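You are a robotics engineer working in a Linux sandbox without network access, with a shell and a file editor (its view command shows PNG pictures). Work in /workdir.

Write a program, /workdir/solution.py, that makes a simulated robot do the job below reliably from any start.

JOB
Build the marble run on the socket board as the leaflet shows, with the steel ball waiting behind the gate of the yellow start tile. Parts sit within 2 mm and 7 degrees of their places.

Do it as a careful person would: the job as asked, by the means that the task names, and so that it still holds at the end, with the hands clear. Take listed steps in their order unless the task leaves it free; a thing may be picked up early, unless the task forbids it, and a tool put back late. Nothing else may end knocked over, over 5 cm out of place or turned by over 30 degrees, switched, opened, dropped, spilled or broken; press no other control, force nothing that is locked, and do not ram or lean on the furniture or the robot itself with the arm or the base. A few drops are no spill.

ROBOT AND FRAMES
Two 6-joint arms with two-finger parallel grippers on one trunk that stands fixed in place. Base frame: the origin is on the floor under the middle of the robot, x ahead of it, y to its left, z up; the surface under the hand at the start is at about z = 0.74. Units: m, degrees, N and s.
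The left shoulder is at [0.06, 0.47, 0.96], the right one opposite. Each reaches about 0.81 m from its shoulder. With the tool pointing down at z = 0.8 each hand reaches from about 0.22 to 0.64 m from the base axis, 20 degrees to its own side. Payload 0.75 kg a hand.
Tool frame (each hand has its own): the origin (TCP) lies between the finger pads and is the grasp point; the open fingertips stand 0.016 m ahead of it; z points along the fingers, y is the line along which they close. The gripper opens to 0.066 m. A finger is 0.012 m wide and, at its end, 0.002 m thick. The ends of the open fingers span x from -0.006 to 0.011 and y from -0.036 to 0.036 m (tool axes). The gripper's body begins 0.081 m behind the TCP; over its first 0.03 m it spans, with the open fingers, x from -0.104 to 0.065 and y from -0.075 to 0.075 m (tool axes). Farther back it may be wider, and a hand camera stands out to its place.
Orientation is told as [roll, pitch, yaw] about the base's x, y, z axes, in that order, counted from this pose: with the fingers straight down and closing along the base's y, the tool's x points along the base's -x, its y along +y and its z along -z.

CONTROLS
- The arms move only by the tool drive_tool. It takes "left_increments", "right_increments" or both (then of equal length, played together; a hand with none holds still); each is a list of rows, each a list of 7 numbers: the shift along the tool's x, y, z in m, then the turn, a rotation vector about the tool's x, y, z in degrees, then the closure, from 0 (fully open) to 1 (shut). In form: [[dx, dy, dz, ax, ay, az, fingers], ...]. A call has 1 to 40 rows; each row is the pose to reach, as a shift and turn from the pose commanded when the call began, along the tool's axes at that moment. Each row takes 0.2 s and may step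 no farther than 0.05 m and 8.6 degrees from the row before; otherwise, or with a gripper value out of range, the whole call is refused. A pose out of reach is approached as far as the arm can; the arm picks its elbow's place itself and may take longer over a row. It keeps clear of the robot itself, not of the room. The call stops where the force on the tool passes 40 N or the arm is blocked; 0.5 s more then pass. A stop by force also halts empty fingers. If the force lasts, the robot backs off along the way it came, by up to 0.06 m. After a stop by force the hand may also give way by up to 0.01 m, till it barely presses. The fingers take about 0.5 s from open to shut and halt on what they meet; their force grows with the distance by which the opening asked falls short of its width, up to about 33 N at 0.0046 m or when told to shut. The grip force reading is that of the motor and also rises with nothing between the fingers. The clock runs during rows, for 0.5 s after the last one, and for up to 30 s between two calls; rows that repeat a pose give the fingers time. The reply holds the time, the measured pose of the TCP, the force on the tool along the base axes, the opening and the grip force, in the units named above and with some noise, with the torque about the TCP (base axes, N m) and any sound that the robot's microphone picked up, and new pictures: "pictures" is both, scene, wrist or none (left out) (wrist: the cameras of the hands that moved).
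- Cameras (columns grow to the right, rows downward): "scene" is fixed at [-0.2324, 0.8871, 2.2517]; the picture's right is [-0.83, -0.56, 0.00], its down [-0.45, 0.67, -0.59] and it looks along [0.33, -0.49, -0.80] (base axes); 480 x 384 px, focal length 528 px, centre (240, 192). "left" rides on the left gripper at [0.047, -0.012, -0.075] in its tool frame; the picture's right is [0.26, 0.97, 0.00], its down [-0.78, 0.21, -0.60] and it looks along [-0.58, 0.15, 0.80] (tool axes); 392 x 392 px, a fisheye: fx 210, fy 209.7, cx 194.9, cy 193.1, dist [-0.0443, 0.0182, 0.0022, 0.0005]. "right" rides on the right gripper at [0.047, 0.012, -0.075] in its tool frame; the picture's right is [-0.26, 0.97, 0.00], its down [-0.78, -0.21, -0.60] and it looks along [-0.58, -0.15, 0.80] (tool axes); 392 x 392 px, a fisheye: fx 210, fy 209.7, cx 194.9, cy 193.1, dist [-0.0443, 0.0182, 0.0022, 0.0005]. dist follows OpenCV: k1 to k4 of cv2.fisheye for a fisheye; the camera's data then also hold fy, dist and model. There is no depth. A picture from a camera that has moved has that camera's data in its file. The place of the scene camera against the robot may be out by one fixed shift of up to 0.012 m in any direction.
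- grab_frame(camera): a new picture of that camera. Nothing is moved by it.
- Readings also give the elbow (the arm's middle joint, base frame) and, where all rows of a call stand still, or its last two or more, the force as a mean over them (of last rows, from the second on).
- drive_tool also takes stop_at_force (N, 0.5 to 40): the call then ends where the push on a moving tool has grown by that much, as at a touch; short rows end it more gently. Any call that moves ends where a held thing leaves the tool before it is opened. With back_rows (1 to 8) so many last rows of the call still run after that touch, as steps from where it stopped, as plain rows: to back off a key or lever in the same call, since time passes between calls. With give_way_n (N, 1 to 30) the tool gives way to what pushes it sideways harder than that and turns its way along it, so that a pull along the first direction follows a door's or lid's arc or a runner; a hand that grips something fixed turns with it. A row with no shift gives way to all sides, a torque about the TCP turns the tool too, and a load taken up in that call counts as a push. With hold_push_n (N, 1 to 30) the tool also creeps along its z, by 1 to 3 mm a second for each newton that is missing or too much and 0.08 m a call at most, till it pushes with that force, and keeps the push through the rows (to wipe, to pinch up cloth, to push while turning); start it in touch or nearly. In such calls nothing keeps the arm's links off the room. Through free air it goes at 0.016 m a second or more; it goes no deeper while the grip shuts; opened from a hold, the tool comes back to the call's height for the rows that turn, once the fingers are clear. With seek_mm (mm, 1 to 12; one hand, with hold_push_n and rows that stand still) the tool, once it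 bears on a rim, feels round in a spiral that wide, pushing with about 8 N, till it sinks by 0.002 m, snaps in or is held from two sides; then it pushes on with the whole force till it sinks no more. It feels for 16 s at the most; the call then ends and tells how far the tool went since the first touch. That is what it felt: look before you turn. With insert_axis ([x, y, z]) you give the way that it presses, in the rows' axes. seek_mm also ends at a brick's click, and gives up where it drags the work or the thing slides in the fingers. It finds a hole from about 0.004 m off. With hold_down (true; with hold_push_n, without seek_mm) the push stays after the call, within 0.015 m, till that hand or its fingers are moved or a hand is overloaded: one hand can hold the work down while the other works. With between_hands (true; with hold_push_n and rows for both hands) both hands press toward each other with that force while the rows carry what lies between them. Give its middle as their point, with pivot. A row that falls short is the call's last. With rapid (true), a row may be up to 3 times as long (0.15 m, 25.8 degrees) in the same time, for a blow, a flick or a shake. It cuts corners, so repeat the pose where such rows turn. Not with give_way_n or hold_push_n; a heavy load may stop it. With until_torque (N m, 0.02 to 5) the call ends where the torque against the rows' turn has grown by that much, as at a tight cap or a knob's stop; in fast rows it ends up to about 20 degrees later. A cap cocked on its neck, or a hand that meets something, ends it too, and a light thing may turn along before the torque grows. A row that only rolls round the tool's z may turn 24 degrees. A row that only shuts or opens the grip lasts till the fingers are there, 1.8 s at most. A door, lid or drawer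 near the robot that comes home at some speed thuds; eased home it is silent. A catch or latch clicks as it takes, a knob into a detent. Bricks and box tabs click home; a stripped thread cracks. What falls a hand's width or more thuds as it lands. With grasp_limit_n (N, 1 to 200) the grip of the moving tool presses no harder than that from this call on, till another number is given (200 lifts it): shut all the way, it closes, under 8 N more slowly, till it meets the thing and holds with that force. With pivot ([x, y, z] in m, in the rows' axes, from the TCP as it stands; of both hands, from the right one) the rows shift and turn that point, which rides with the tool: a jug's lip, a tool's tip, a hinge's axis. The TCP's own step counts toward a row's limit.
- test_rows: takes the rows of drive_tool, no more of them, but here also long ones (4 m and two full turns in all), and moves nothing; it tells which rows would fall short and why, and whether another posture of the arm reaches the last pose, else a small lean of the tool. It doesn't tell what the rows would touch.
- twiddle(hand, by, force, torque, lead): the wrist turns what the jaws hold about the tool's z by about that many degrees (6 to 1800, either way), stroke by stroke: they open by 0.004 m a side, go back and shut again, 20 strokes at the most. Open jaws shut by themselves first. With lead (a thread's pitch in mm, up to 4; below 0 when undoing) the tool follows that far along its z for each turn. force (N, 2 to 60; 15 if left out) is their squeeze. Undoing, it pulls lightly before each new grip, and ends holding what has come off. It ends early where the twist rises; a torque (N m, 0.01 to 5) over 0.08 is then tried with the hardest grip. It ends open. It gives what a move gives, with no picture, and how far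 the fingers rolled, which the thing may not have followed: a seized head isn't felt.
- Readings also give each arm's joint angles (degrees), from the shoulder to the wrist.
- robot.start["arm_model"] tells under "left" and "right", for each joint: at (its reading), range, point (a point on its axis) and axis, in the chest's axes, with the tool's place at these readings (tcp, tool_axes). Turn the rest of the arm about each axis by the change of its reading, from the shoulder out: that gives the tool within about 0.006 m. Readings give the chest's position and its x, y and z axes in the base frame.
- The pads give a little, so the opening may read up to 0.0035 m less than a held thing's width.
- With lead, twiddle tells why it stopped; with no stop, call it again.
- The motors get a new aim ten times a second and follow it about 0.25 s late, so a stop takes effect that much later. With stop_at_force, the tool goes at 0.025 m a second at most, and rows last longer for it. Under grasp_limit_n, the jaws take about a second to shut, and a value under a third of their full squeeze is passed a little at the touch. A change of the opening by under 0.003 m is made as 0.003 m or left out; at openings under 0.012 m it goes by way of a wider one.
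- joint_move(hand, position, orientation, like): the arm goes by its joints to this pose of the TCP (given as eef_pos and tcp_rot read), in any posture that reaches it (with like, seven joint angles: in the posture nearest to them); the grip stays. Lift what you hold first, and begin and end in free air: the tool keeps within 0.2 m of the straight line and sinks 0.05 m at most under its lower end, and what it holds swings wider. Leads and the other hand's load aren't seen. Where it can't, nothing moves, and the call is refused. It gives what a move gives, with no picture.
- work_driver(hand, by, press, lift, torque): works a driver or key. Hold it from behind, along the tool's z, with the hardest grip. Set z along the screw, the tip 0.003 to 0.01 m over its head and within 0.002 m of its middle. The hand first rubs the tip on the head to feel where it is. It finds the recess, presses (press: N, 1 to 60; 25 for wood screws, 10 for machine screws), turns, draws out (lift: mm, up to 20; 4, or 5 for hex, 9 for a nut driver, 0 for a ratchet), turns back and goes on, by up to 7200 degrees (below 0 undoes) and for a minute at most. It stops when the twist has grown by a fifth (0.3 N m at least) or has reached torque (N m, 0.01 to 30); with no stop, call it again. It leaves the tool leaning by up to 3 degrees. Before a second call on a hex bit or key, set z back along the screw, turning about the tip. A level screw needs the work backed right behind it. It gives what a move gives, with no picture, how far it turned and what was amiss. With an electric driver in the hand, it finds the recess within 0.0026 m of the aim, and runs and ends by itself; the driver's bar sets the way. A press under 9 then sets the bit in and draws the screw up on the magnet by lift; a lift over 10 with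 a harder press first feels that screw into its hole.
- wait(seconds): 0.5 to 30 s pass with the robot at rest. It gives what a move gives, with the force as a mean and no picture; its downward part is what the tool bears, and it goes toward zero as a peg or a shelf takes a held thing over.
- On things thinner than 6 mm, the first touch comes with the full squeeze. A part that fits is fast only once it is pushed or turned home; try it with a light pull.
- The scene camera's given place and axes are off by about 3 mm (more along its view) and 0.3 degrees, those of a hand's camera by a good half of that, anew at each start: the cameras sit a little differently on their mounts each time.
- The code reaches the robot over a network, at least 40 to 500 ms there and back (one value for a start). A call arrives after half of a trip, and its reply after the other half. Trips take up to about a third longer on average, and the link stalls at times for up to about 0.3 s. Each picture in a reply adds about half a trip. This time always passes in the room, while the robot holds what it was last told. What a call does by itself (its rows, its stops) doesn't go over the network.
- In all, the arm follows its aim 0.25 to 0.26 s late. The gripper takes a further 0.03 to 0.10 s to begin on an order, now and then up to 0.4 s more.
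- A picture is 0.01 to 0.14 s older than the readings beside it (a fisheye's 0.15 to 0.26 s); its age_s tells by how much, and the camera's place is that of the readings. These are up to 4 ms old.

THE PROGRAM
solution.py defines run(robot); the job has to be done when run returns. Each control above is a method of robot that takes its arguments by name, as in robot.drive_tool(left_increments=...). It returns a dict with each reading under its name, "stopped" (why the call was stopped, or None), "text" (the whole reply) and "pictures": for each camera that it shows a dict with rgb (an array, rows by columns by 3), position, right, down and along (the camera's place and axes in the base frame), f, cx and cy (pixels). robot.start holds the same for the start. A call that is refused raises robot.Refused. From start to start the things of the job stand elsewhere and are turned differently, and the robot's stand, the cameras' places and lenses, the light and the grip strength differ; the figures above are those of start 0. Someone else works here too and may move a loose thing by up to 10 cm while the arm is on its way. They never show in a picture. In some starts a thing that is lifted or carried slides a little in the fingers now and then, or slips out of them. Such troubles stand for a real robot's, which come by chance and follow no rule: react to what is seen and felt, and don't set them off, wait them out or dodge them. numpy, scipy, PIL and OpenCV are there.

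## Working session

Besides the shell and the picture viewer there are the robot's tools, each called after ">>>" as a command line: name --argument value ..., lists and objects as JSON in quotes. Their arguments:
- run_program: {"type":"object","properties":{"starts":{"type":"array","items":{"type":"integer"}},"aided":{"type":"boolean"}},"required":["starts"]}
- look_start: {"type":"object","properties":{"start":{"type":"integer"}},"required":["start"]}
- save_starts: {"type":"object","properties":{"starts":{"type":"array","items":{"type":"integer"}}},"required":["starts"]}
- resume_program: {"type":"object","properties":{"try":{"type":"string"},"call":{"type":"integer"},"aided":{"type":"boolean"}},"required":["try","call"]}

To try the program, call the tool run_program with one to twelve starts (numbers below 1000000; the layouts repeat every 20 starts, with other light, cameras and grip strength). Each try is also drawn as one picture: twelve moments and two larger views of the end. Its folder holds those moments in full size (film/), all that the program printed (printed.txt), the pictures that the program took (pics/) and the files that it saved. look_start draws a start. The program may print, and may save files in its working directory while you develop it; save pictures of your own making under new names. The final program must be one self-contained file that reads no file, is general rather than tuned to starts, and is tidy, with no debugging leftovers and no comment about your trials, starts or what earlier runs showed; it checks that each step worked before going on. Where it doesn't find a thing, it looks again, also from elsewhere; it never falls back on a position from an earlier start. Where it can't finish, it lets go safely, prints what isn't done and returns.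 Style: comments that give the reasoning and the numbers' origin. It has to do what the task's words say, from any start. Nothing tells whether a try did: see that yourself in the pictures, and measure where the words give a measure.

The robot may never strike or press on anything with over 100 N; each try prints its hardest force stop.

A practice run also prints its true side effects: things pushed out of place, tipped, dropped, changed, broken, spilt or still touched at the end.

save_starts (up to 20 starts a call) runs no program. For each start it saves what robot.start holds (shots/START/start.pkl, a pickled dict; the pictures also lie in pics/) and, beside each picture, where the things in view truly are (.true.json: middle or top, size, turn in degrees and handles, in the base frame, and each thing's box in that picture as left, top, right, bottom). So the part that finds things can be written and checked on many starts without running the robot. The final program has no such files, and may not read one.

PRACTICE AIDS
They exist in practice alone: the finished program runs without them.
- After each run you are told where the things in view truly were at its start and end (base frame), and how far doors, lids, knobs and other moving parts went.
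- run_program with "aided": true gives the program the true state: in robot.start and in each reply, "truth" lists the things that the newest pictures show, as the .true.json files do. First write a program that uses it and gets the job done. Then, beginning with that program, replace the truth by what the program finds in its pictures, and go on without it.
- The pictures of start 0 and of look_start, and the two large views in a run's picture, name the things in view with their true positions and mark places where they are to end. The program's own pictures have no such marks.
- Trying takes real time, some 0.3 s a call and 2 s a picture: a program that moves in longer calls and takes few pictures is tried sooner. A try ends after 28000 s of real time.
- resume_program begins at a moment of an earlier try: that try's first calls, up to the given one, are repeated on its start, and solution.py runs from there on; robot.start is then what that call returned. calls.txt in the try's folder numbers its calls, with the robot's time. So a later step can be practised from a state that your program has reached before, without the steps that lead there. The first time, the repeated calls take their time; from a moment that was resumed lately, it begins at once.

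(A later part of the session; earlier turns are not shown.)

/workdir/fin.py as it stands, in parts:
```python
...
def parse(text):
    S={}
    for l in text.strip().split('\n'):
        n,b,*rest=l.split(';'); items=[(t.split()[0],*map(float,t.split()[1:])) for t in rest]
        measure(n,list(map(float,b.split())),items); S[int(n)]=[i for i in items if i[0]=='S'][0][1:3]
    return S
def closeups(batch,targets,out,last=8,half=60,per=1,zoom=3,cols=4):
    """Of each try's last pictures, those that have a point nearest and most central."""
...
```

View /workdir/v/a.png

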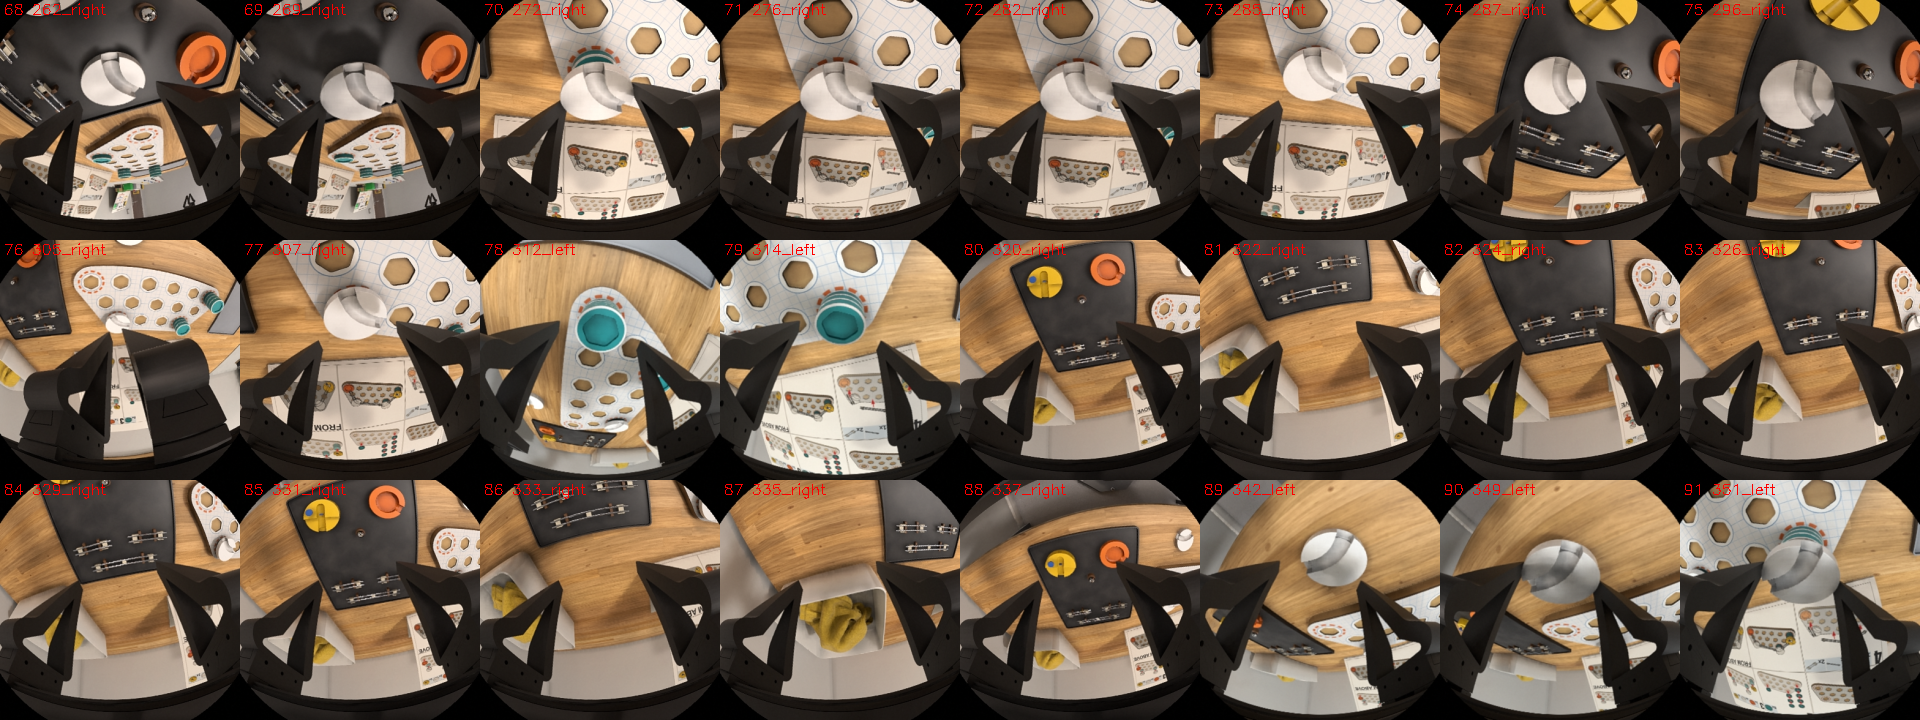

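>>> run_program --starts '[302,304,306,310,311,313,314,318,307,323,321,326]'

```text
start 302: the program ran to its end; ended at 1113 s after 589 calls; force stops 0; side effects: none; picture: runs/046_start302/film.png
truly, at the start (base frame, m): socket board middle [0.556, 0.005, 0.748], turned -87.0 degrees; teal riser middle [0.402, 0.359, 0.75], turned -83.0 degrees; teal riser middle [0.4, 0.243, 0.751], turned 28.0 degrees; teal riser middle [0.474, 0.359, 0.75], turned -70.0 degrees; teal riser middle [0.471, 0.287, 0.75], turned 87.0 degrees; teal riser middle [0.546, 0.359, 0.75], turned -106.0 degrees; teal riser middle [0.546, 0.271, 0.75], turned -78.0 degrees; teal riser middle [0.618, 0.359, 0.75], turned -95.0 degrees; teal riser middle [0.618, 0.271, 0.75], turned -66.0 degrees; yellow start tile middle [0.391, -0.407, 0.754], turned -13.0 degrees; white bend tile middle [0.481, -0.296, 0.751], turned 77.0 degrees; white bend tile middle [0.489, -0.404, 0.751], turned 12.0 degrees; orange catch tile middle [0.388, -0.299, 0.751], turned -123.0 degrees; short track rail middle [0.549, -0.296, 0.754], turned -88.0 degrees; long track rail middle [0.597, -0.346, 0.754], turned -88.0 degrees; short track rail middle [0.553, -0.4, 0.754], turned -88.0 degrees
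truly, at the end (base frame, m): socket board middle [0.556, 0.005, 0.748], turned -87.0 degrees; teal riser middle [0.496, 0.152, 0.76], turned -147.0 degrees; teal riser middle [0.603, 0.097, 0.76], turned -27.0 degrees; teal riser middle [0.613, -0.083, 0.76], turned -87.0 degrees; teal riser middle [0.496, 0.152, 0.77], turned -147.0 degrees; teal riser middle [0.604, 0.097, 0.77], turned -87.0 degrees; yellow start tile middle [0.496, 0.151, 0.803], turned -27.0 degrees; white bend tile middle [0.613, -0.083, 0.77], turned 32.0 degrees; white bend tile middle [0.604, 0.097, 0.79], turned 91.0 degrees; orange catch tile middle [0.512, -0.148, 0.76], turned -147.0 degrees; short track rail middle [0.562, -0.115, 0.766], turned 33.0 degrees; long track rail middle [0.608, 0.007, 0.781], turned 93.0 degrees; short track rail middle [0.55, 0.124, 0.796], turned -26.0 degrees; tile tray middle [0.484, -0.351, 0.746], turned -88.0 degrees; riser tray middle [0.51, 0.315, 0.744], turned -90.0 degrees
truly, parts that move: blue release key slides from 0 (shut) to 5 (open) mm: -0 at the start, -0 to -0 on the way, -0 at the end
Trouble: the white bend tile is no longer where it was seen

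start 304: the program ran to its end; ended at 809 s after 541 calls; force stops 0; side effects: none; picture: runs/046_start304/film.png
truly, at the start (base frame, m): socket board middle [0.495, 0.097, 0.748], turned -96.0 degrees; teal riser middle [0.352, 0.459, 0.75], turned -83.0 degrees; teal riser middle [0.352, 0.371, 0.75], turned -101.0 degrees; teal riser middle [0.424, 0.459, 0.75], turned -70.0 degrees; teal riser middle [0.424, 0.371, 0.75], turned -87.0 degrees; teal riser middle [0.496, 0.459, 0.75], turned -106.0 degrees; teal riser middle [0.496, 0.371, 0.75], turned -78.0 degrees; teal riser middle [0.568, 0.459, 0.75], turned -95.0 degrees; teal riser middle [0.587, 0.354, 0.751], turned 14.0 degrees; yellow start tile middle [0.352, -0.304, 0.754], turned -9.0 degrees; white bend tile middle [0.435, -0.187, 0.751], turned 81.0 degrees; white bend tile middle [0.45, -0.294, 0.751], turned 16.0 degrees; orange catch tile middle [0.341, -0.197, 0.751], turned -119.0 degrees; short track rail middle [0.503, -0.183, 0.754], turned -84.0 degrees; long track rail middle [0.554, -0.23, 0.754], turned -84.0 degrees; short track rail middle [0.513, -0.286, 0.754], turned -84.0 degrees
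truly, at the end (base frame, m): socket board middle [0.495, 0.097, 0.748], turned -96.0 degrees; teal riser middle [0.461, 0.251, 0.79], turned -156.0 degrees; teal riser middle [0.461, 0.252, 0.77], turned 144.0 degrees; teal riser middle [0.461, 0.252, 0.76], turned -156.0 degrees; teal riser middle [0.558, 0.18, 0.76], turned -36.0 degrees; teal riser middle [0.558, 0.18, 0.77], turned -96.0 degrees; teal riser middle [0.461, 0.251, 0.78], turned -96.0 degrees; yellow start tile middle [0.461, 0.251, 0.803], turned -36.0 degrees; white bend tile middle [0.537, 0.001, 0.77], turned 23.0 degrees; white bend tile middle [0.558, 0.18, 0.79], turned 83.0 degrees; orange catch tile middle [0.427, -0.046, 0.76], turned -156.0 degrees; short track rail middle [0.511, 0.215, 0.796], turned -37.0 degrees; long track rail middle [0.547, 0.089, 0.781], turned 83.0 degrees; short track rail middle [0.482, -0.022, 0.766], turned 23.0 degrees; steel ball middle [0.453, 0.256, 0.812], turned 57.0 degrees; tile tray middle [0.442, -0.242, 0.746], turned -84.0 degrees
Trouble: the teal riser is no longer where it was seen

start 306: the program ran to its end; ended at 951 s after 597 calls; force stops 0; side effects: none; picture: runs/046_start306/film.png
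truly, at the start (base frame, m): socket board middle [0.498, 0.093, 0.748], turned 99.0 degrees; teal riser middle [0.352, 0.459, 0.75], turned -83.0 degrees; teal riser middle [0.352, 0.371, 0.75], turned -101.0 degrees; teal riser middle [0.427, 0.445, 0.75], turned -82.0 degrees; teal riser middle [0.424, 0.371, 0.75], turned -87.0 degrees; teal riser middle [0.496, 0.459, 0.75], turned -106.0 degrees; teal riser middle [0.496, 0.371, 0.75], turned -78.0 degrees; teal riser middle [0.572, 0.488, 0.751], turned 134.0 degrees; teal riser middle [0.581, 0.389, 0.75], turned -115.0 degrees; yellow start tile middle [0.366, -0.303, 0.754], turned -16.0 degrees; white bend tile middle [0.462, -0.197, 0.751], turned 74.0 degrees; white bend tile middle [0.458, -0.323, 0.751], turned -165.0 degrees; orange catch tile middle [0.368, -0.195, 0.751], turned -126.0 degrees; short track rail middle [0.53, -0.201, 0.754], turned -91.0 degrees; long track rail middle [0.575, -0.254, 0.754], turned -91.0 degrees; short track rail middle [0.528, -0.305, 0.754], turned -91.0 degrees
truly, at the end (base frame, m): socket board middle [0.497, 0.093, 0.748], turned 99.0 degrees; teal riser middle [0.571, -0.048, 0.78], turned 99.0 degrees; teal riser middle [0.572, -0.048, 0.77], turned -81.0 degrees; teal riser middle [0.571, -0.048, 0.79], turned 39.0 degrees; teal riser middle [0.572, -0.048, 0.76], turned -81.0 degrees; yellow start tile middle [0.571, -0.048, 0.803], turned 159.0 degrees; white bend tile middle [0.432, 0.174, 0.77], turned -140.0 degrees; white bend tile middle [0.46, -0.005, 0.79], turned -81.0 degrees; orange catch tile middle [0.526, 0.249, 0.76], turned 38.0 degrees; short track rail middle [0.478, 0.211, 0.766], turned -141.0 degrees; long track rail middle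 [0.446, 0.085, 0.781], turned -81.0 degrees; short track rail middle [0.516, -0.027, 0.796], turned -21.0 degrees; steel ball middle [0.58, -0.051, 0.812], turned 158.0 degrees; tile tray middle [0.463, -0.252, 0.746], turned -91.0 degrees; riser tray middle [0.46, 0.415, 0.744], turned -90.0 degrees; shirt basket middle [0.715, -0.505, 0.785], turned 180.0 degrees
truly, parts that move: blue release key slides from 0 (shut) to 5 (open) mm: -0 at the start, -0 to -0 on the way, -0 at the end
riser 1 of tower 2: it lies askew

start 310: the program ran to its end; ended at 721 s after 496 calls; force stops 0; side effects: none; picture: runs/046_start310/film.png
truly, at the start (base frame, m): socket board middle [0.52, 0.041, 0.748], turned -89.0 degrees; teal riser middle [0.352, 0.409, 0.75], turned -83.0 degrees; teal riser middle [0.352, 0.321, 0.75], turned -101.0 degrees; teal riser middle [0.424, 0.409, 0.75], turned -70.0 degrees; teal riser middle [0.423, 0.297, 0.75], turned -49.0 degrees; teal riser middle [0.496, 0.409, 0.75], turned -106.0 degrees; teal riser middle [0.498, 0.288, 0.751], turned 94.0 degrees; teal riser middle [0.568, 0.409, 0.75], turned -95.0 degrees; teal riser middle [0.568, 0.307, 0.75], turned -155.0 degrees; yellow start tile middle [0.363, -0.333, 0.754], turned -15.0 degrees; white bend tile middle [0.457, -0.225, 0.751], turned 75.0 degrees; white bend tile middle [0.461, -0.333, 0.751], turned 10.0 degrees; orange catch tile middle [0.363, -0.225, 0.751], turned -125.0 degrees; short track rail middle [0.525, -0.226, 0.754], turned -90.0 degrees; long track rail middle [0.571, -0.278, 0.754], turned -90.0 degrees; short track rail middle [0.525, -0.33, 0.754], turned -90.0 degrees
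truly, at the end (base frame, m): socket board middle [0.52, 0.041, 0.748], turned -89.0 degrees; teal riser middle [0.465, 0.19, 0.79], turned -88.0 degrees; teal riser middle [0.465, 0.19, 0.78], turned -88.0 degrees; teal riser middle [0.465, 0.19, 0.77], turned -88.0 degrees; teal riser middle [0.465, 0.19, 0.76], turned 151.0 degrees; teal riser middle [0.57, 0.132, 0.76], turned 31.0 degrees; yellow start tile middle [0.465, 0.19, 0.803], turned -28.0 degrees; white bend tile middle [0.574, -0.048, 0.77], turned 32.0 degrees; white bend tile middle [0.571, 0.133, 0.79], turned 89.0 degrees; orange catch tile middle [0.472, -0.11, 0.76], turned -149.0 degrees; short track rail middle [0.523, -0.078, 0.766], turned -149.0 degrees; long track rail middle [0.572, 0.042, 0.781], turned -89.0 degrees; short track rail middle [0.519, 0.162, 0.796], turned -28.0 degrees; tile tray middle [0.459, -0.28, 0.746], turned -90.0 degrees; riser tray middle [0.46, 0.365, 0.744], turned -90.0 degrees

start 311: the program ran to its end; ended at 756 s after 498 calls; force stops 0; side effects: none; picture: runs/046_start311/film.png
truly, at the start (base frame, m): socket board middle [0.45, 0.004, 0.748], turned -95.0 degrees; teal riser middle [0.302, 0.359, 0.75], turned -83.0 degrees; teal riser middle [0.302, 0.271, 0.75], turned -101.0 degrees; teal riser middle [0.374, 0.359, 0.75], turned -70.0 degrees; teal riser middle [0.374, 0.271, 0.75], turned -87.0 degrees; teal riser middle [0.446, 0.359, 0.75], turned -106.0 degrees; teal riser middle [0.446, 0.271, 0.75], turned -78.0 degrees; teal riser middle [0.531, 0.373, 0.75], turned 50.0 degrees; teal riser middle [0.518, 0.271, 0.75], turned -66.0 degrees; yellow start tile middle [0.322, -0.396, 0.754], turned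 -12.0 degrees; white bend tile middle [0.41, -0.282, 0.751], turned 78.0 degrees; white bend tile middle [0.408, -0.393, 0.751], turned -85.0 degrees; orange catch tile middle [0.316, -0.288, 0.751], turned -122.0 degrees; short track rail middle [0.478, -0.28, 0.754], turned -87.0 degrees; long track rail middle [0.527, -0.329, 0.754], turned -87.0 degrees; short track rail middle [0.484, -0.384, 0.754], turned -87.0 degrees
truly, at the end (base frame, m): socket board middle [0.45, 0.004, 0.748], turned -95.0 degrees; teal riser middle [0.495, -0.09, 0.76], turned -34.0 degrees; teal riser middle [0.509, 0.089, 0.77], turned -95.0 degrees; teal riser middle [0.509, 0.09, 0.76], turned -95.0 degrees; yellow start tile middle [0.41, 0.158, 0.803], turned -34.0 degrees; white bend tile middle [0.51, 0.09, 0.79], turned 85.0 degrees; white bend tile middle [0.495, -0.089, 0.77], turned 26.0 degrees; orange catch tile middle [0.386, -0.141, 0.76], turned -154.0 degrees; short track rail middle [0.46, 0.124, 0.796], turned 146.0 degrees; long track rail middle [0.502, 0.0, 0.781], turned 85.0 degrees; short track rail middle [0.441, -0.115, 0.766], turned -155.0 degrees; steel ball middle [0.403, 0.163, 0.812], turned 49.0 degrees; tile tray middle [0.414, -0.336, 0.746], turned -87.0 degrees; riser tray middle [0.41, 0.315, 0.744], turned -90.0 degrees; shirt basket middle [0.665, -0.605, 0.785], turned 180.0 degrees; yellow t-shirt middle [0.674, -0.608, 0.776], its own corners (two of the hem, then the upper outer ends) [[0.67, -0.529, 0.745], [0.678, -0.601, 0.745], [0.576, -0.657, 0.745], [0.751, -0.553, 0.745]], the middle of its top edge [0.651, -0.692, 0.749], 20% lying open

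start 313: the program ran to its end; ended at 743 s after 527 calls; force stops 0; side effects: none; picture: runs/046_start313/film.png
truly, at the start (base frame, m): socket board middle [0.45, -0.02, 0.748], turned -92.0 degrees; teal riser middle [0.302, 0.359, 0.75], turned -83.0 degrees; teal riser middle [0.302, 0.271, 0.75], turned -101.0 degrees; teal riser middle [0.374, 0.359, 0.75], turned -70.0 degrees; teal riser middle [0.374, 0.271, 0.75], turned -87.0 degrees; teal riser middle [0.446, 0.359, 0.75], turned -106.0 degrees; teal riser middle [0.445, 0.251, 0.75], turned -104.0 degrees; teal riser middle [0.538, 0.384, 0.751], turned 161.0 degrees; teal riser middle [0.518, 0.271, 0.75], turned -66.0 degrees; yellow start tile middle [0.322, -0.398, 0.754], turned -17.0 degrees; white bend tile middle [0.419, -0.293, 0.751], turned 73.0 degrees; white bend tile middle [0.42, -0.401, 0.751], turned 8.0 degrees; orange catch tile middle [0.325, -0.29, 0.751], turned -127.0 degrees; short track rail middle [0.487, -0.297, 0.754], turned -92.0 degrees; long track rail middle [0.531, -0.35, 0.754], turned -92.0 degrees; short track rail middle [0.484, -0.401, 0.754], turned -92.0 degrees
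truly, at the end (base frame, m): socket board middle [0.45, -0.02, 0.748], turned -92.0 degrees; teal riser middle [0.403, 0.132, 0.77], turned 149.0 degrees; teal riser middle [0.499, -0.112, 0.76], turned -32.0 degrees; teal riser middle [0.403, 0.132, 0.76], turned -151.0 degrees; teal riser middle [0.505, 0.068, 0.77], turned -92.0 degrees; teal riser middle [0.505, 0.068, 0.76], turned -152.0 degrees; teal riser middle [0.403, 0.132, 0.78], turned -152.0 degrees; yellow start tile middle [0.404, 0.132, 0.803], turned -32.0 degrees; white bend tile middle [0.499, -0.112, 0.77], turned 28.0 degrees; white bend tile middle [0.505, 0.068, 0.79], turned 88.0 degrees; orange catch tile middle [0.393, -0.168, 0.76], turned -152.0 degrees; short track rail middle [0.455, 0.1, 0.796], turned 148.0 degrees; long track rail middle [0.502, -0.022, 0.781], turned -92.0 degrees; short track rail middle [0.446, -0.14, 0.766], turned -153.0 degrees; steel ball middle [0.396, 0.137, 0.812], turned 67.0 degrees; tile tray middle [0.42, -0.347, 0.746], turned -92.0 degrees
truly, parts that move: blue release key slides from 0 (shut) to 5 (open) mm: -0 at the start, -0 to -0 on the way, -0 at the end
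Trouble: the left arm was stopped: stopped in row 18 (left hand): the held thing left the tool; the commanded pose is now the measured one
Trouble: the teal riser is no longer where it was seen

start 314: the program ran to its end; ended at 744 s after 509 calls; force stops 0; side effects: none; picture: runs/046_start314/film.png
truly, at the start (base frame, m): socket board middle [0.548, 0.007, 0.748], turned -86.0 degrees; teal riser middle [0.402, 0.359, 0.75], turned -83.0 degrees; teal riser middle [0.404, 0.287, 0.75], turned 22.0 degrees; teal riser middle [0.474, 0.359, 0.75], turned -70.0 degrees; teal riser middle [0.474, 0.271, 0.75], turned -87.0 degrees; teal riser middle [0.546, 0.359, 0.75], turned -106.0 degrees; teal riser middle [0.546, 0.271, 0.75], turned -78.0 degrees; teal riser middle [0.618, 0.359, 0.75], turned -95.0 degrees; teal riser middle [0.618, 0.271, 0.75], turned -66.0 degrees; yellow start tile middle [0.408, -0.381, 0.754], turned -17.0 degrees; white bend tile middle [0.506, -0.276, 0.751], turned 73.0 degrees; white bend tile middle [0.506, -0.384, 0.751], turned 8.0 degrees; orange catch tile middle [0.412, -0.273, 0.751], turned -127.0 degrees; short track rail middle [0.574, -0.28, 0.754], turned -92.0 degrees; long track rail middle [0.618, -0.334, 0.754], turned -92.0 degrees; short track rail middle [0.57, -0.384, 0.754], turned -92.0 degrees
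truly, at the end (base frame, m): socket board middle [0.548, 0.007, 0.748], turned -86.0 degrees; teal riser middle [0.605, -0.08, 0.76], turned -26.0 degrees; teal riser middle [0.594, 0.1, 0.76], turned -147.0 degrees; yellow start tile middle [0.486, 0.153, 0.803], turned -26.0 degrees; white bend tile middle [0.605, -0.08, 0.77], turned 35.0 degrees; white bend tile middle [0.595, 0.099, 0.79], turned 94.0 degrees; orange catch tile middle [0.506, -0.146, 0.76], turned -148.0 degrees; short track rail middle [0.542, 0.126, 0.796], turned -27.0 degrees; long track rail middle [0.6, 0.01, 0.781], turned -87.0 degrees; short track rail middle [0.557, -0.113, 0.766], turned 33.0 degrees; steel ball middle [0.478, 0.157, 0.812], turned 58.0 degrees; tile tray middle [0.505, -0.33, 0.746], turned -92.0 degrees; riser tray middle [0.51, 0.315, 0.744], turned -90.0 degrees

start 318: the program ran to its end; ended at 844 s after 512 calls; force stops 0; side effects: none; picture: runs/046_start318/film.png
truly, at the start (base frame, m): socket board middle [0.442, 0.082, 0.748], turned -84.0 degrees; teal riser middle [0.302, 0.459, 0.75], turned -83.0 degrees; teal riser middle [0.302, 0.371, 0.75], turned -101.0 degrees; teal riser middle [0.374, 0.459, 0.75], turned -70.0 degrees; teal riser middle [0.374, 0.371, 0.75], turned -87.0 degrees; teal riser middle [0.446, 0.459, 0.75], turned -106.0 degrees; teal riser middle [0.446, 0.371, 0.75], turned -78.0 degrees; teal riser middle [0.518, 0.459, 0.75], turned -95.0 degrees; teal riser middle [0.518, 0.371, 0.75], turned -66.0 degrees; yellow start tile middle [0.314, -0.299, 0.754], turned -15.0 degrees; white bend tile middle [0.408, -0.191, 0.751], turned 75.0 degrees; white bend tile middle [0.412, -0.299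, 0.751], turned 10.0 degrees; orange catch tile middle [0.314, -0.191, 0.751], turned -125.0 degrees; short track rail middle [0.476, -0.193, 0.754], turned -90.0 degrees; long track rail middle [0.522, -0.245, 0.754], turned -90.0 degrees; short track rail middle [0.476, -0.297, 0.754], turned -90.0 degrees
truly, at the end (base frame, m): socket board middle [0.442, 0.082, 0.748], turned -84.0 degrees; teal riser middle [0.376, 0.225, 0.79], turned -145.0 degrees; teal riser middle [0.376, 0.226, 0.78], turned 155.0 degrees; teal riser middle [0.485, 0.177, 0.77], turned -145.0 degrees; teal riser middle [0.485, 0.177, 0.76], turned 156.0 degrees; teal riser middle [0.376, 0.226, 0.76], turned -84.0 degrees; teal riser middle [0.376, 0.226, 0.77], turned 155.0 degrees; yellow start tile middle [0.375, 0.226, 0.803], turned -25.0 degrees; white bend tile middle [0.503, -0.002, 0.77], turned 34.0 degrees; white bend tile middle [0.484, 0.177, 0.79], turned 97.0 degrees; orange catch tile middle [0.405, -0.072, 0.76], turned -144.0 degrees; short track rail middle [0.454, -0.036, 0.766], turned -144.0 degrees; long track rail middle [0.494, 0.089, 0.781], turned 96.0 degrees; short track rail middle [0.43, 0.201, 0.796], turned 156.0 degrees; steel ball middle [0.367, 0.229, 0.812], turned 59.0 degrees; tile tray middle [0.41, -0.246, 0.746], turned -90.0 degrees
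truly, parts that move: blue release key slides from 0 (shut) to 5 (open) mm: -0 at the start, -0 to -0 on the way, -0 at the end
Trouble: the teal riser is no longer where it was seen

start 307: the program ran to its end; ended at 791 s after 502 calls; force stops 0; side effects: none; picture: runs/046_start307/film.png
truly, at the start (base frame, m): socket board middle [0.505, 0.029, 0.748], turned -93.0 degrees; teal riser middle [0.352, 0.409, 0.75], turned -83.0 degrees; teal riser middle [0.352, 0.321, 0.75], turned -101.0 degrees; teal riser middle [0.424, 0.409, 0.75], turned -70.0 degrees; teal riser middle [0.424, 0.321, 0.75], turned -87.0 degrees; teal riser middle [0.496, 0.409, 0.75], turned -106.0 degrees; teal riser middle [0.496, 0.321, 0.75], turned -78.0 degrees; teal riser middle [0.561, 0.432, 0.75], turned 1.0 degrees; teal riser middle [0.568, 0.321, 0.75], turned -66.0 degrees; yellow start tile middle [0.342, -0.344, 0.754], turned -18.0 degrees; white bend tile middle [0.442, -0.242, 0.751], turned 72.0 degrees; white bend tile middle [0.44, -0.35, 0.751], turned 7.0 degrees; orange catch tile middle [0.348, -0.236, 0.751], turned -128.0 degrees; short track rail middle [0.51, -0.248, 0.754], turned -93.0 degrees; long track rail middle [0.553, -0.302, 0.754], turned -93.0 degrees; short track rail middle [0.504, -0.352, 0.754], turned -93.0 degrees
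truly, at the end (base frame, m): socket board middle [0.505, 0.029, 0.748], turned -93.0 degrees; teal riser middle [0.462, 0.181, 0.77], turned -93.0 degrees; teal riser middle [0.461, 0.182, 0.79], turned 146.0 degrees; teal riser middle [0.462, 0.181, 0.78], turned -93.0 degrees; teal riser middle [0.561, 0.115, 0.77], turned -93.0 degrees; teal riser middle [0.562, 0.115, 0.76], turned -153.0 degrees; teal riser middle [0.462, 0.181, 0.76], turned -93.0 degrees; yellow start tile middle [0.461, 0.182, 0.803], turned -34.0 degrees; white bend tile middle [0.552, -0.065, 0.77], turned 26.0 degrees; white bend tile middle [0.562, 0.115, 0.79], turned 87.0 degrees; orange catch tile middle [0.444, -0.118, 0.76], turned -153.0 degrees; short track rail middle [0.498, -0.091, 0.766], turned 26.0 degrees; long track rail middle [0.557, 0.025, 0.781], turned 87.0 degrees; short track rail middle [0.512, 0.148, 0.796], turned -34.0 degrees; tile tray middle [0.441, -0.297, 0.746], turned -93.0 degrees; riser tray middle [0.46, 0.365, 0.744], turned -90.0 degrees
Trouble: the teal riser is no longer where it was seen

start 323: the program ran to its end; ended at 786 s after 516 calls; force stops 0; side effects: none; picture: runs/046_start323/film.png
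truly, at the start (base frame, m): socket board middle [0.557, 0.11, 0.748], turned -95.0 degrees; teal riser middle [0.404, 0.477, 0.75], turned 74.0 degrees; teal riser middle [0.401, 0.343, 0.751], turned -150.0 degrees; teal riser middle [0.474, 0.488, 0.751], turned -170.0 degrees; teal riser middle [0.473, 0.353, 0.75], turned -108.0 degrees; teal riser middle [0.546, 0.459, 0.75], turned -106.0 degrees; teal riser middle [0.546, 0.371, 0.75], turned -78.0 degrees; teal riser middle [0.618, 0.459, 0.75], turned -95.0 degrees; teal riser middle [0.618, 0.371, 0.75], turned -66.0 degrees; yellow start tile middle [0.391, -0.297, 0.754], turned -14.0 degrees; white bend tile middle [0.482, -0.187, 0.751], turned 76.0 degrees; white bend tile middle [0.489, -0.295, 0.751], turned 11.0 degrees; orange catch tile middle [0.389, -0.189, 0.751], turned -124.0 degrees; short track rail middle [0.551, -0.187, 0.754], turned -89.0 degrees; long track rail middle [0.598, -0.238, 0.754], turned -89.0 degrees; short track rail middle [0.553, -0.291, 0.754], turned -89.0 degrees
truly, at the end (base frame, m): socket board middle [0.557, 0.11, 0.748], turned -95.0 degrees; teal riser middle [0.518, 0.264, 0.76], turned -35.0 degrees; teal riser middle [0.601, 0.016, 0.76], turned 145.0 degrees; teal riser middle [0.519, 0.265, 0.79], turned 85.0 degrees; teal riser middle [0.519, 0.265, 0.78], turned 145.0 degrees; teal riser middle [0.617, 0.195, 0.76], turned -95.0 degrees; teal riser middle [0.518, 0.265, 0.77], turned -155.0 degrees; yellow start tile middle [0.519, 0.264, 0.803], turned -35.0 degrees; white bend tile middle [0.617, 0.195, 0.79], turned 85.0 degrees; white bend tile middle [0.6, 0.017, 0.77], turned 25.0 degrees; orange catch tile middle [0.492, -0.034,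 0.76], turned -155.0 degrees; short track rail middle [0.568, 0.229, 0.796], turned 145.0 degrees; long track rail middle [0.609, 0.105, 0.781], turned -96.0 degrees; short track rail middle [0.547, -0.008, 0.766], turned 25.0 degrees; tile tray middle [0.485, -0.24, 0.746], turned -89.0 degrees; riser tray middle [0.51, 0.415, 0.744], turned -90.0 degrees
truly, parts that move: blue release key slides from 0 (shut) to 5 (open) mm: -0 at the start, -0 to -0 on the way, -0 at the end

start 321: the program ran to its end; ended at 928 s after 517 calls; force stops 0; side effects: none; picture: runs/046_start321/film.png
truly, at the start (base frame, m): socket board middle [0.541, -0.012, 0.748], turned -91.0 degrees; teal riser middle [0.402, 0.359, 0.75], turned -83.0 degrees; teal riser middle [0.402, 0.271, 0.75], turned -101.0 degrees; teal riser middle [0.474, 0.359, 0.75], turned -70.0 degrees; teal riser middle [0.474, 0.271, 0.75], turned -87.0 degrees; teal riser middle [0.546, 0.359, 0.75], turned -106.0 degrees; teal riser middle [0.543, 0.243, 0.751], turned -103.0 degrees; teal riser middle [0.641, 0.386, 0.752], turned -174.0 degrees; teal riser middle [0.618, 0.243, 0.751], turned 11.0 degrees; yellow start tile middle [0.398, -0.389, 0.754], turned -13.0 degrees; white bend tile middle [0.489, -0.278, 0.751], turned 77.0 degrees; white bend tile middle [0.496, -0.386, 0.751], turned 12.0 degrees; orange catch tile middle [0.395, -0.281, 0.751], turned -123.0 degrees; short track rail middle [0.557, -0.278, 0.754], turned -88.0 degrees; long track rail middle [0.605, -0.329, 0.754], turned -88.0 degrees; short track rail middle [0.56, -0.382, 0.754], turned -88.0 degrees
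truly, at the end (base frame, m): socket board middle [0.541, -0.012, 0.748], turned -91.0 degrees; teal riser middle [0.491, 0.139, 0.77], turned 149.0 degrees; teal riser middle [0.491, 0.138, 0.76], turned -151.0 degrees; teal riser middle [0.491, 0.138, 0.78], turned -91.0 degrees; teal riser middle [0.592, -0.103, 0.76], turned 90.0 degrees; teal riser middle [0.595, 0.077, 0.76], turned -31.0 degrees; yellow start tile middle [0.491, 0.139, 0.803], turned -30.0 degrees; white bend tile middle [0.592, -0.103, 0.77], turned 29.0 degrees; white bend tile middle [0.594, 0.077, 0.79], turned 89.0 degrees; orange catch tile middle [0.487, -0.162, 0.76], turned -151.0 degrees; short track rail middle [0.544, 0.108, 0.796], turned 149.0 degrees; long track rail middle [0.593, -0.014, 0.781], turned -91.0 degrees; short track rail middle [0.54, -0.132, 0.766], turned -150.0 degrees; steel ball middle [0.483, 0.143, 0.812], turned 124.0 degrees; tile tray middle [0.492, -0.332, 0.746], turned -88.0 degrees; riser tray middle [0.51, 0.316, 0.744], turned -90.0 degrees
Trouble: the teal riser is no longer where it was seen

start 326: the program ran to its end; ended at 927 s after 578 calls; force stops 0; side effects: none; picture: runs/046_start326/film.png
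truly, at the start (base frame, m): socket board middle [0.498, 0.093, 0.748], turned 99.0 degrees; teal riser middle [0.352, 0.459, 0.75], turned -83.0 degrees; teal riser middle [0.352, 0.371, 0.75], turned -101.0 degrees; teal riser middle [0.427, 0.445, 0.75], turned -82.0 degrees; teal riser middle [0.424, 0.371, 0.75], turned -87.0 degrees; teal riser middle [0.496, 0.459, 0.75], turned -106.0 degrees; teal riser middle [0.496, 0.371, 0.75], turned -78.0 degrees; teal riser middle [0.572, 0.488, 0.751], turned 134.0 degrees; teal riser middle [0.581, 0.389, 0.75], turned -115.0 degrees; yellow start tile middle [0.366, -0.303, 0.754], turned -16.0 degrees; white bend tile middle [0.462, -0.197, 0.751], turned 74.0 degrees; white bend tile middle [0.458, -0.323, 0.751], turned -165.0 degrees; orange catch tile middle [0.368, -0.195, 0.751], turned -126.0 degrees; short track rail middle [0.53, -0.201, 0.754], turned -91.0 degrees; long track rail middle [0.575, -0.254, 0.754], turned -91.0 degrees; short track rail middle [0.528, -0.305, 0.754], turned -91.0 degrees
truly, at the end (base frame, m): socket board middle [0.498, 0.093, 0.748], turned 99.0 degrees; teal riser middle [0.573, -0.047, 0.78], turned 39.0 degrees; teal riser middle [0.572, -0.047, 0.76], turned -81.0 degrees; teal riser middle [0.572, -0.047, 0.79], turned 38.0 degrees; teal riser middle [0.572, -0.047, 0.77], turned 39.0 degrees; teal riser middle [0.46, -0.004, 0.76], turned 159.0 degrees; yellow start tile middle [0.572, -0.047, 0.803], turned 159.0 degrees; white bend tile middle [0.432, 0.174, 0.77], turned -139.0 degrees; white bend tile middle [0.459, -0.003, 0.79], turned -81.0 degrees; orange catch tile middle [0.526, 0.249, 0.76], turned 39.0 degrees; short track rail middle [0.478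, 0.212, 0.766], turned -142.0 degrees; long track rail middle [0.446, 0.084, 0.781], turned -82.0 degrees; short track rail middle [0.516, -0.025, 0.796], turned -21.0 degrees; steel ball middle [0.581, -0.051, 0.812], turned 160.0 degrees; tile tray middle [0.462, -0.252, 0.746], turned -91.0 degrees; riser tray middle [0.46, 0.415, 0.744], turned -90.0 degrees
truly, parts that move: blue release key slides from 0 (shut) to 5 (open) mm: -0 at the start, -0 to -0 on the way, -0 at the end
```

```bash
cd /workdir && export OMP_NUM_THREADS=1 OPENBLAS_NUM_THREADS=1 && python3 - <<'E'
from fin import *
S=parse('''
302;556 5 -87;S 496 151 803 -27;B 613 -83 770 32;B 604 97 790 91;C 512 -148 760 -147;r 562 -115 766 33;R 608 7 781 93;r 550 124 796 -26
304;495 97 -96;S 461 251 803 -36;B 537 1 770 23;B 558 180 790 83;C 427 -46 760 -156;r 511 215 796 -37;R 547 89 781 83;r 482 -22 766 23;b 453 256 812
306;497 93 99;S 571 -48 803 159;B 432 174 770 -140;B 460 -5 790 -81;C 526 249 760 38;r 478 211 766 -141;R 446 85 781 -81;r 516 -27 796 -21;b 580 -51 812
310;520 41 -89;S 465 190 803 -28;B 574 -48 770 32;B 571 133 790 89;C 472 -110 760 -149;r 523 -78 766 -149;R 572 42 781 -89;r 519 162 796 -28
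311;450 4 -95;S 410 158 803 -34;B 510 90 790 85;B 495 -89 770 26;C 386 -141 760 -154;r 460 124 796 146;R 502 0 781 85;r 441 -115 766 -155;b 403 163 812
313;450 -20 -92;S 404 132 803 -32;B 499 -112 770 28;B 505 68 790 88;C 393 -168 760 -152;r 455 100 796 148;R 502 -22 781 -92;r 446 -140 766 -153;b 396 137 812
314;548 7 -86;S 486 153 803 -26;B 605 -80 770 35;B 595 99 790 94;C 506 -146 760 -148;r 542 126 796 -27;R 600 10 781 -87;r 557 -113 766 33;b 478 157 812
318;442 82 -84;S 375 226 803 -25;B 503 -2 770 34;B 484 177 790 97;C 405 -72 760 -144;r 454 -36 766 -144;R 494 89 781 96;r 430 201 796 156;b 367 229 812
307;505 29 -93;S 461 182 803 -34;B 552 -65 770 26;B 562 115 790 87;C 444 -118 760 -153;r 498 -91 766 26;R 557 25 781 87;r 512 148 796 -34
323;557 110 -95;S 519 264 803 -35;B 617 195 790 85;B 600 17 770 25;C 492 -34 760 -155;r 568 229 796 145;R 609 105 781 -96;r 547 -8 766 25
321;541 -12 -91;S 491 139 803 -30;B 592 -103 770 29;B 594 77 790 89;C 487 -162 760 -151;r 544 108 796 149;R 593 -14 781 -91;r 540 -132 766 -150;b 483 143 812
326;498 93 99;S 572 -47 803 159;B 432 174 770 -139;B 459 -3 790 -81;C 526 249 760 39;r 478 212 766 -142;R 446 84 781 -82;r 516 -25 796 -21;b 581 -51 812
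''')
closeups('046',{n:(*p,810) for n,p in S.items()},'v/a.png',last=4)
E
```

```text
302 S 0.9/+0 B 0.5/-2 B 0.4/-1 C 0.1/+0 r 0.3/+1 R 0.2/+0 r 0.5/+0 | worst 0.9 mm 2 deg ball not listed
304 S 0.4/+0 B 0.7/-0 B 0.2/-0 C 0.7/+0 r 2.0/-0 R 1.6/-0 r 0.7/-0 | worst 2.0 mm 0 deg ball [-9.4 -0.7] 812.0
306 S 0.6/+0 B 0.7/+0 B 0.5/+1 C 0.5/-1 r 1.0/+0 R 0.5/+0 r 0.9/+0 | worst 1.0 mm 1 deg ball [-9.5 -0.4] 812.0
310 S 0.7/+1 B 0.6/-2 B 0.6/+1 C 0.7/-0 r 1.0/+1 R 0.7/-0 r 0.5/-0 | worst 1.0 mm 2 deg ball not listed
311 S 0.5/+1 B 0.7/-0 B 0.4/+1 C 0.5/+1 r 0.2/+1 R 0.3/-0 r 0.4/-0 | worst 0.7 mm 1 deg ball [-8.6  0.2] 812.0
313 S 0.3/+0 B 0.5/+0 B 0.2/+0 C 0.2/+0 r 0.4/+0 R 0.2/+0 r 0.2/-1 | worst 0.5 mm 1 deg ball [-9.4  0. ] 812.0
314 S 1.2/+0 B 0.7/+0 B 1.0/+1 C 0.5/-2 r 1.1/-1 R 0.4/-1 r 1.0/-1 | worst 1.2 mm 2 deg ball [-8.9  0.1] 812.0
318 S 0.4/-1 B 0.6/+1 B 0.3/-2 C 0.6/+0 r 0.9/+0 R 1.2/+0 r 0.9/+0 | worst 1.2 mm 2 deg ball [-8.5 -0.7] 812.0
307 S 1.1/-1 B 0.3/+0 B 0.7/-1 C 0.4/+0 r 0.3/-1 R 0.5/+0 r 0.3/-1 | worst 1.1 mm 1 deg ball not listed
323 S 0.6/+0 B 0.4/+0 B 1.2/+0 C 0.2/+0 r 1.0/+0 R 0.8/-1 r 1.2/+0 | worst 1.2 mm 1 deg ball not listed
321 S 0.7/+1 B 0.5/-0 B 0.1/-0 C 0.5/-0 r 1.0/-0 R 1.0/-0 r 0.6/+1 | worst 1.0 mm 1 deg ball [-8.9 -0.5] 812.0
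326 S 0.1/+0 B 1.3/+0 B 0.3/+2 C 0.6/+0 r 0.3/+0 R 1.2/-1 r 1.0/-1 | worst 1.3 mm 2 deg ball [-9.8  0.5] 812.0
```

View /workdir/v/a.png

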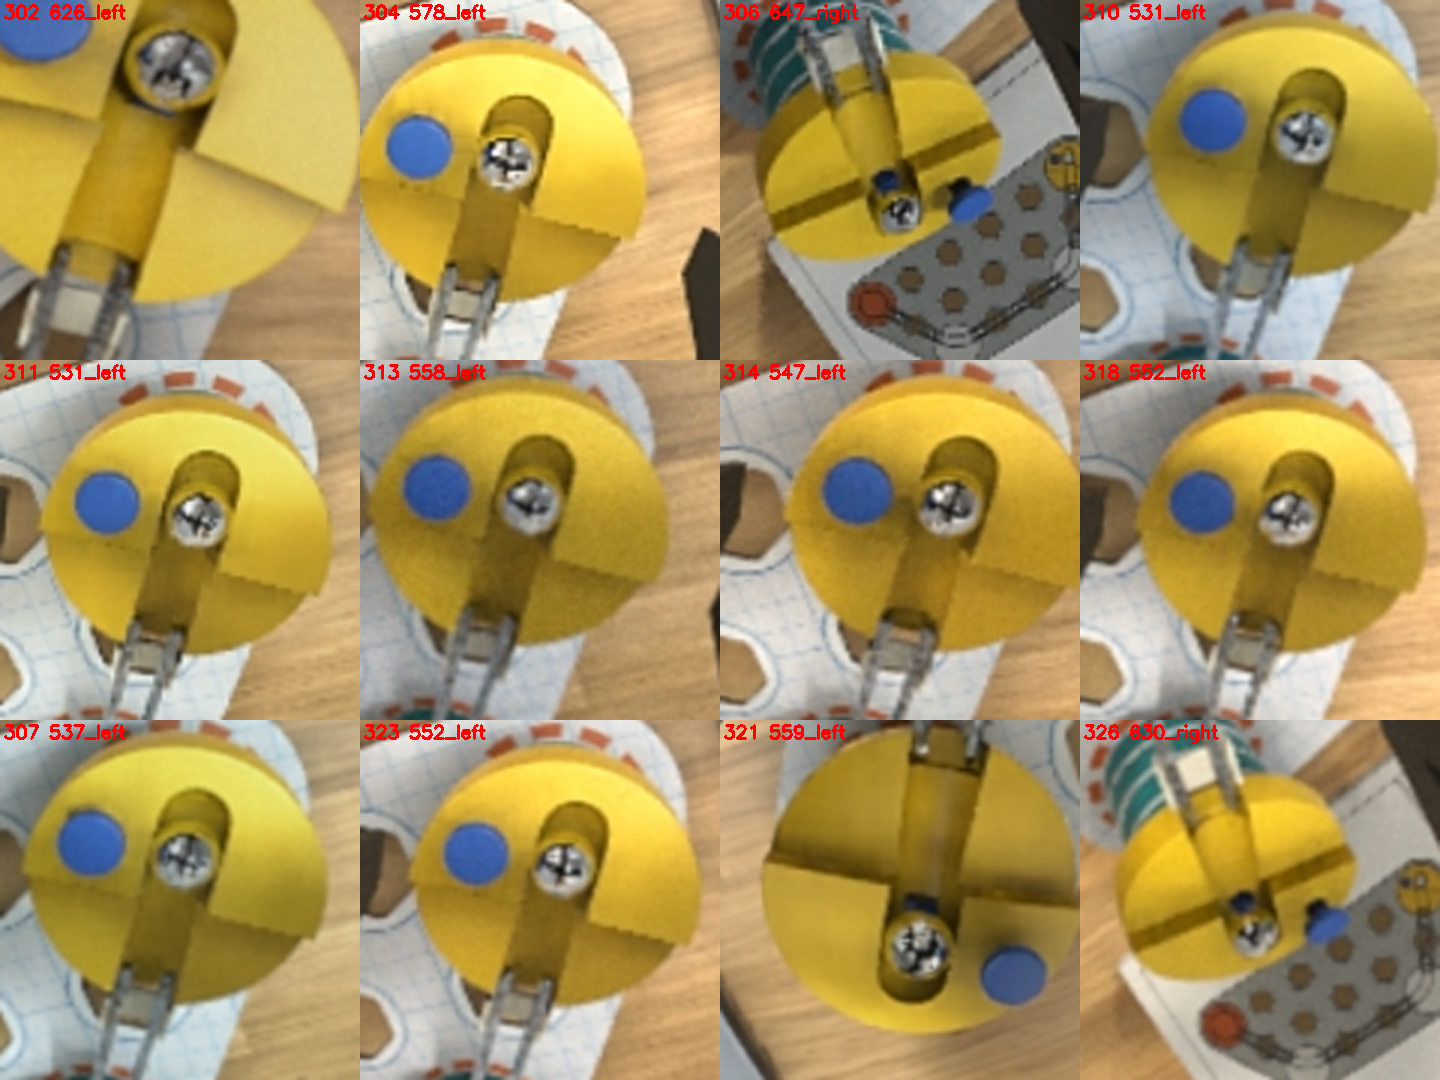

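View /workdir/runs/046_start313/film.png

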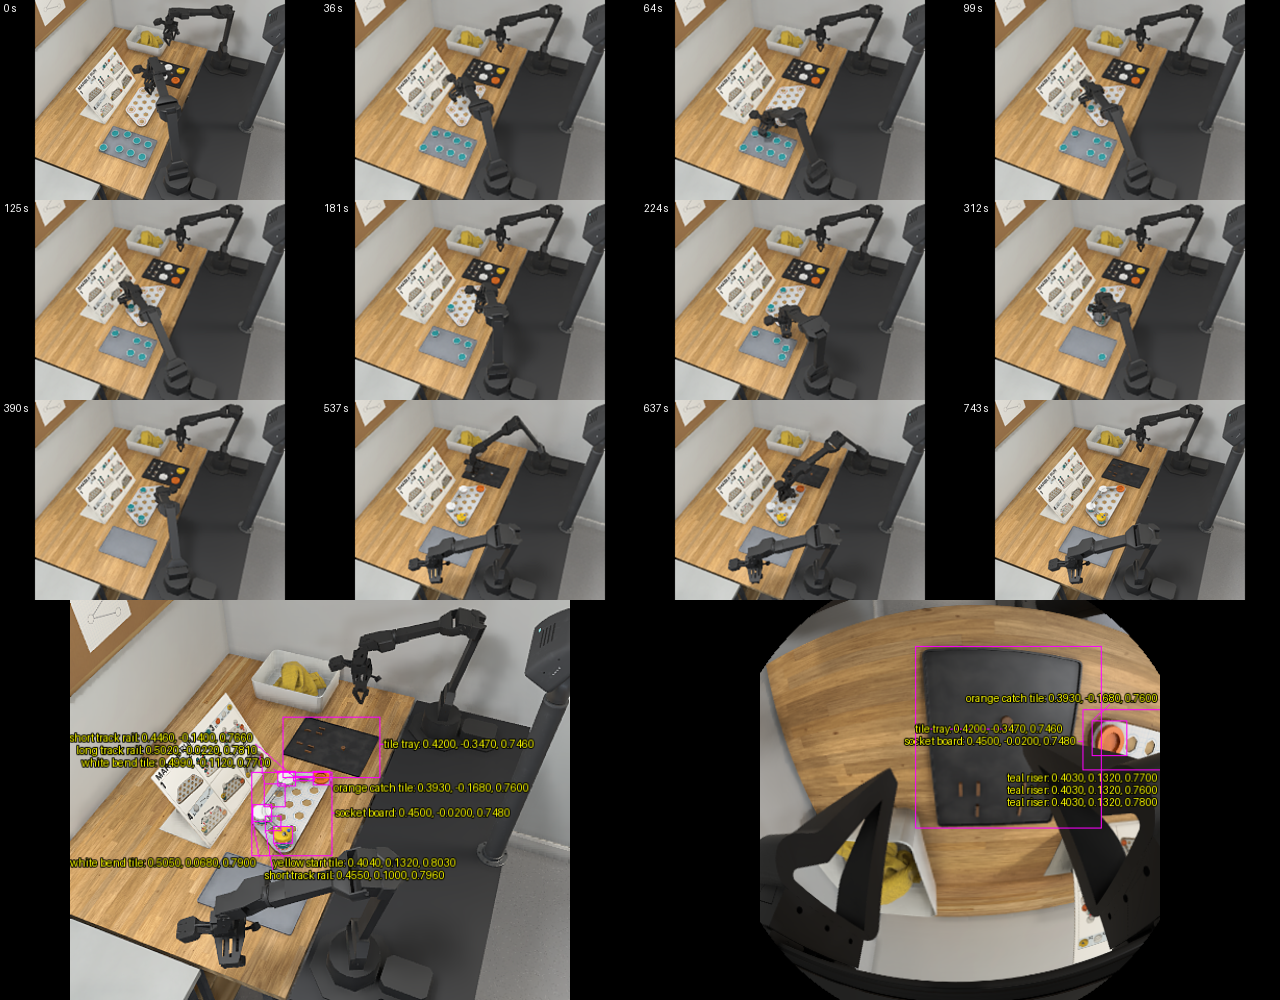

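```bash
cd /workdir && export OMP_NUM_THREADS=1 OPENBLAS_NUM_THREADS=1 && python3 fin2.py 046_start304 495 97 -96 34 | grep -E "rail"
```

```text
451_left.json B 217/249 white bend 3 71/71 [-0.3 0.3 0.8 -0.3 -0.1 -0.4] | white bend 2 78/81 [-0.2 1.0 0.8 -0.0 0.2 -0.1] | rail 2 to 3 77/96 [-0.9 -0.6 0.7 1.5 -0.2 0.2]
589_right.json B 203/209 white bend 3 76/76 [-1.0 -0.2 0.7 0.3 -0.1 -0.2] | orange catch 4 86/88 [0.0 -0.1 -0.2 0.1 0.1 0.2] | rail 2 to 3 35/45 [1.6 0.2 0.5 0.4 0.6 -0.3] | rail 3 to 4 58/68 [-0.5 -0.4 0.1 0.2 -1.7 -0.1]
```

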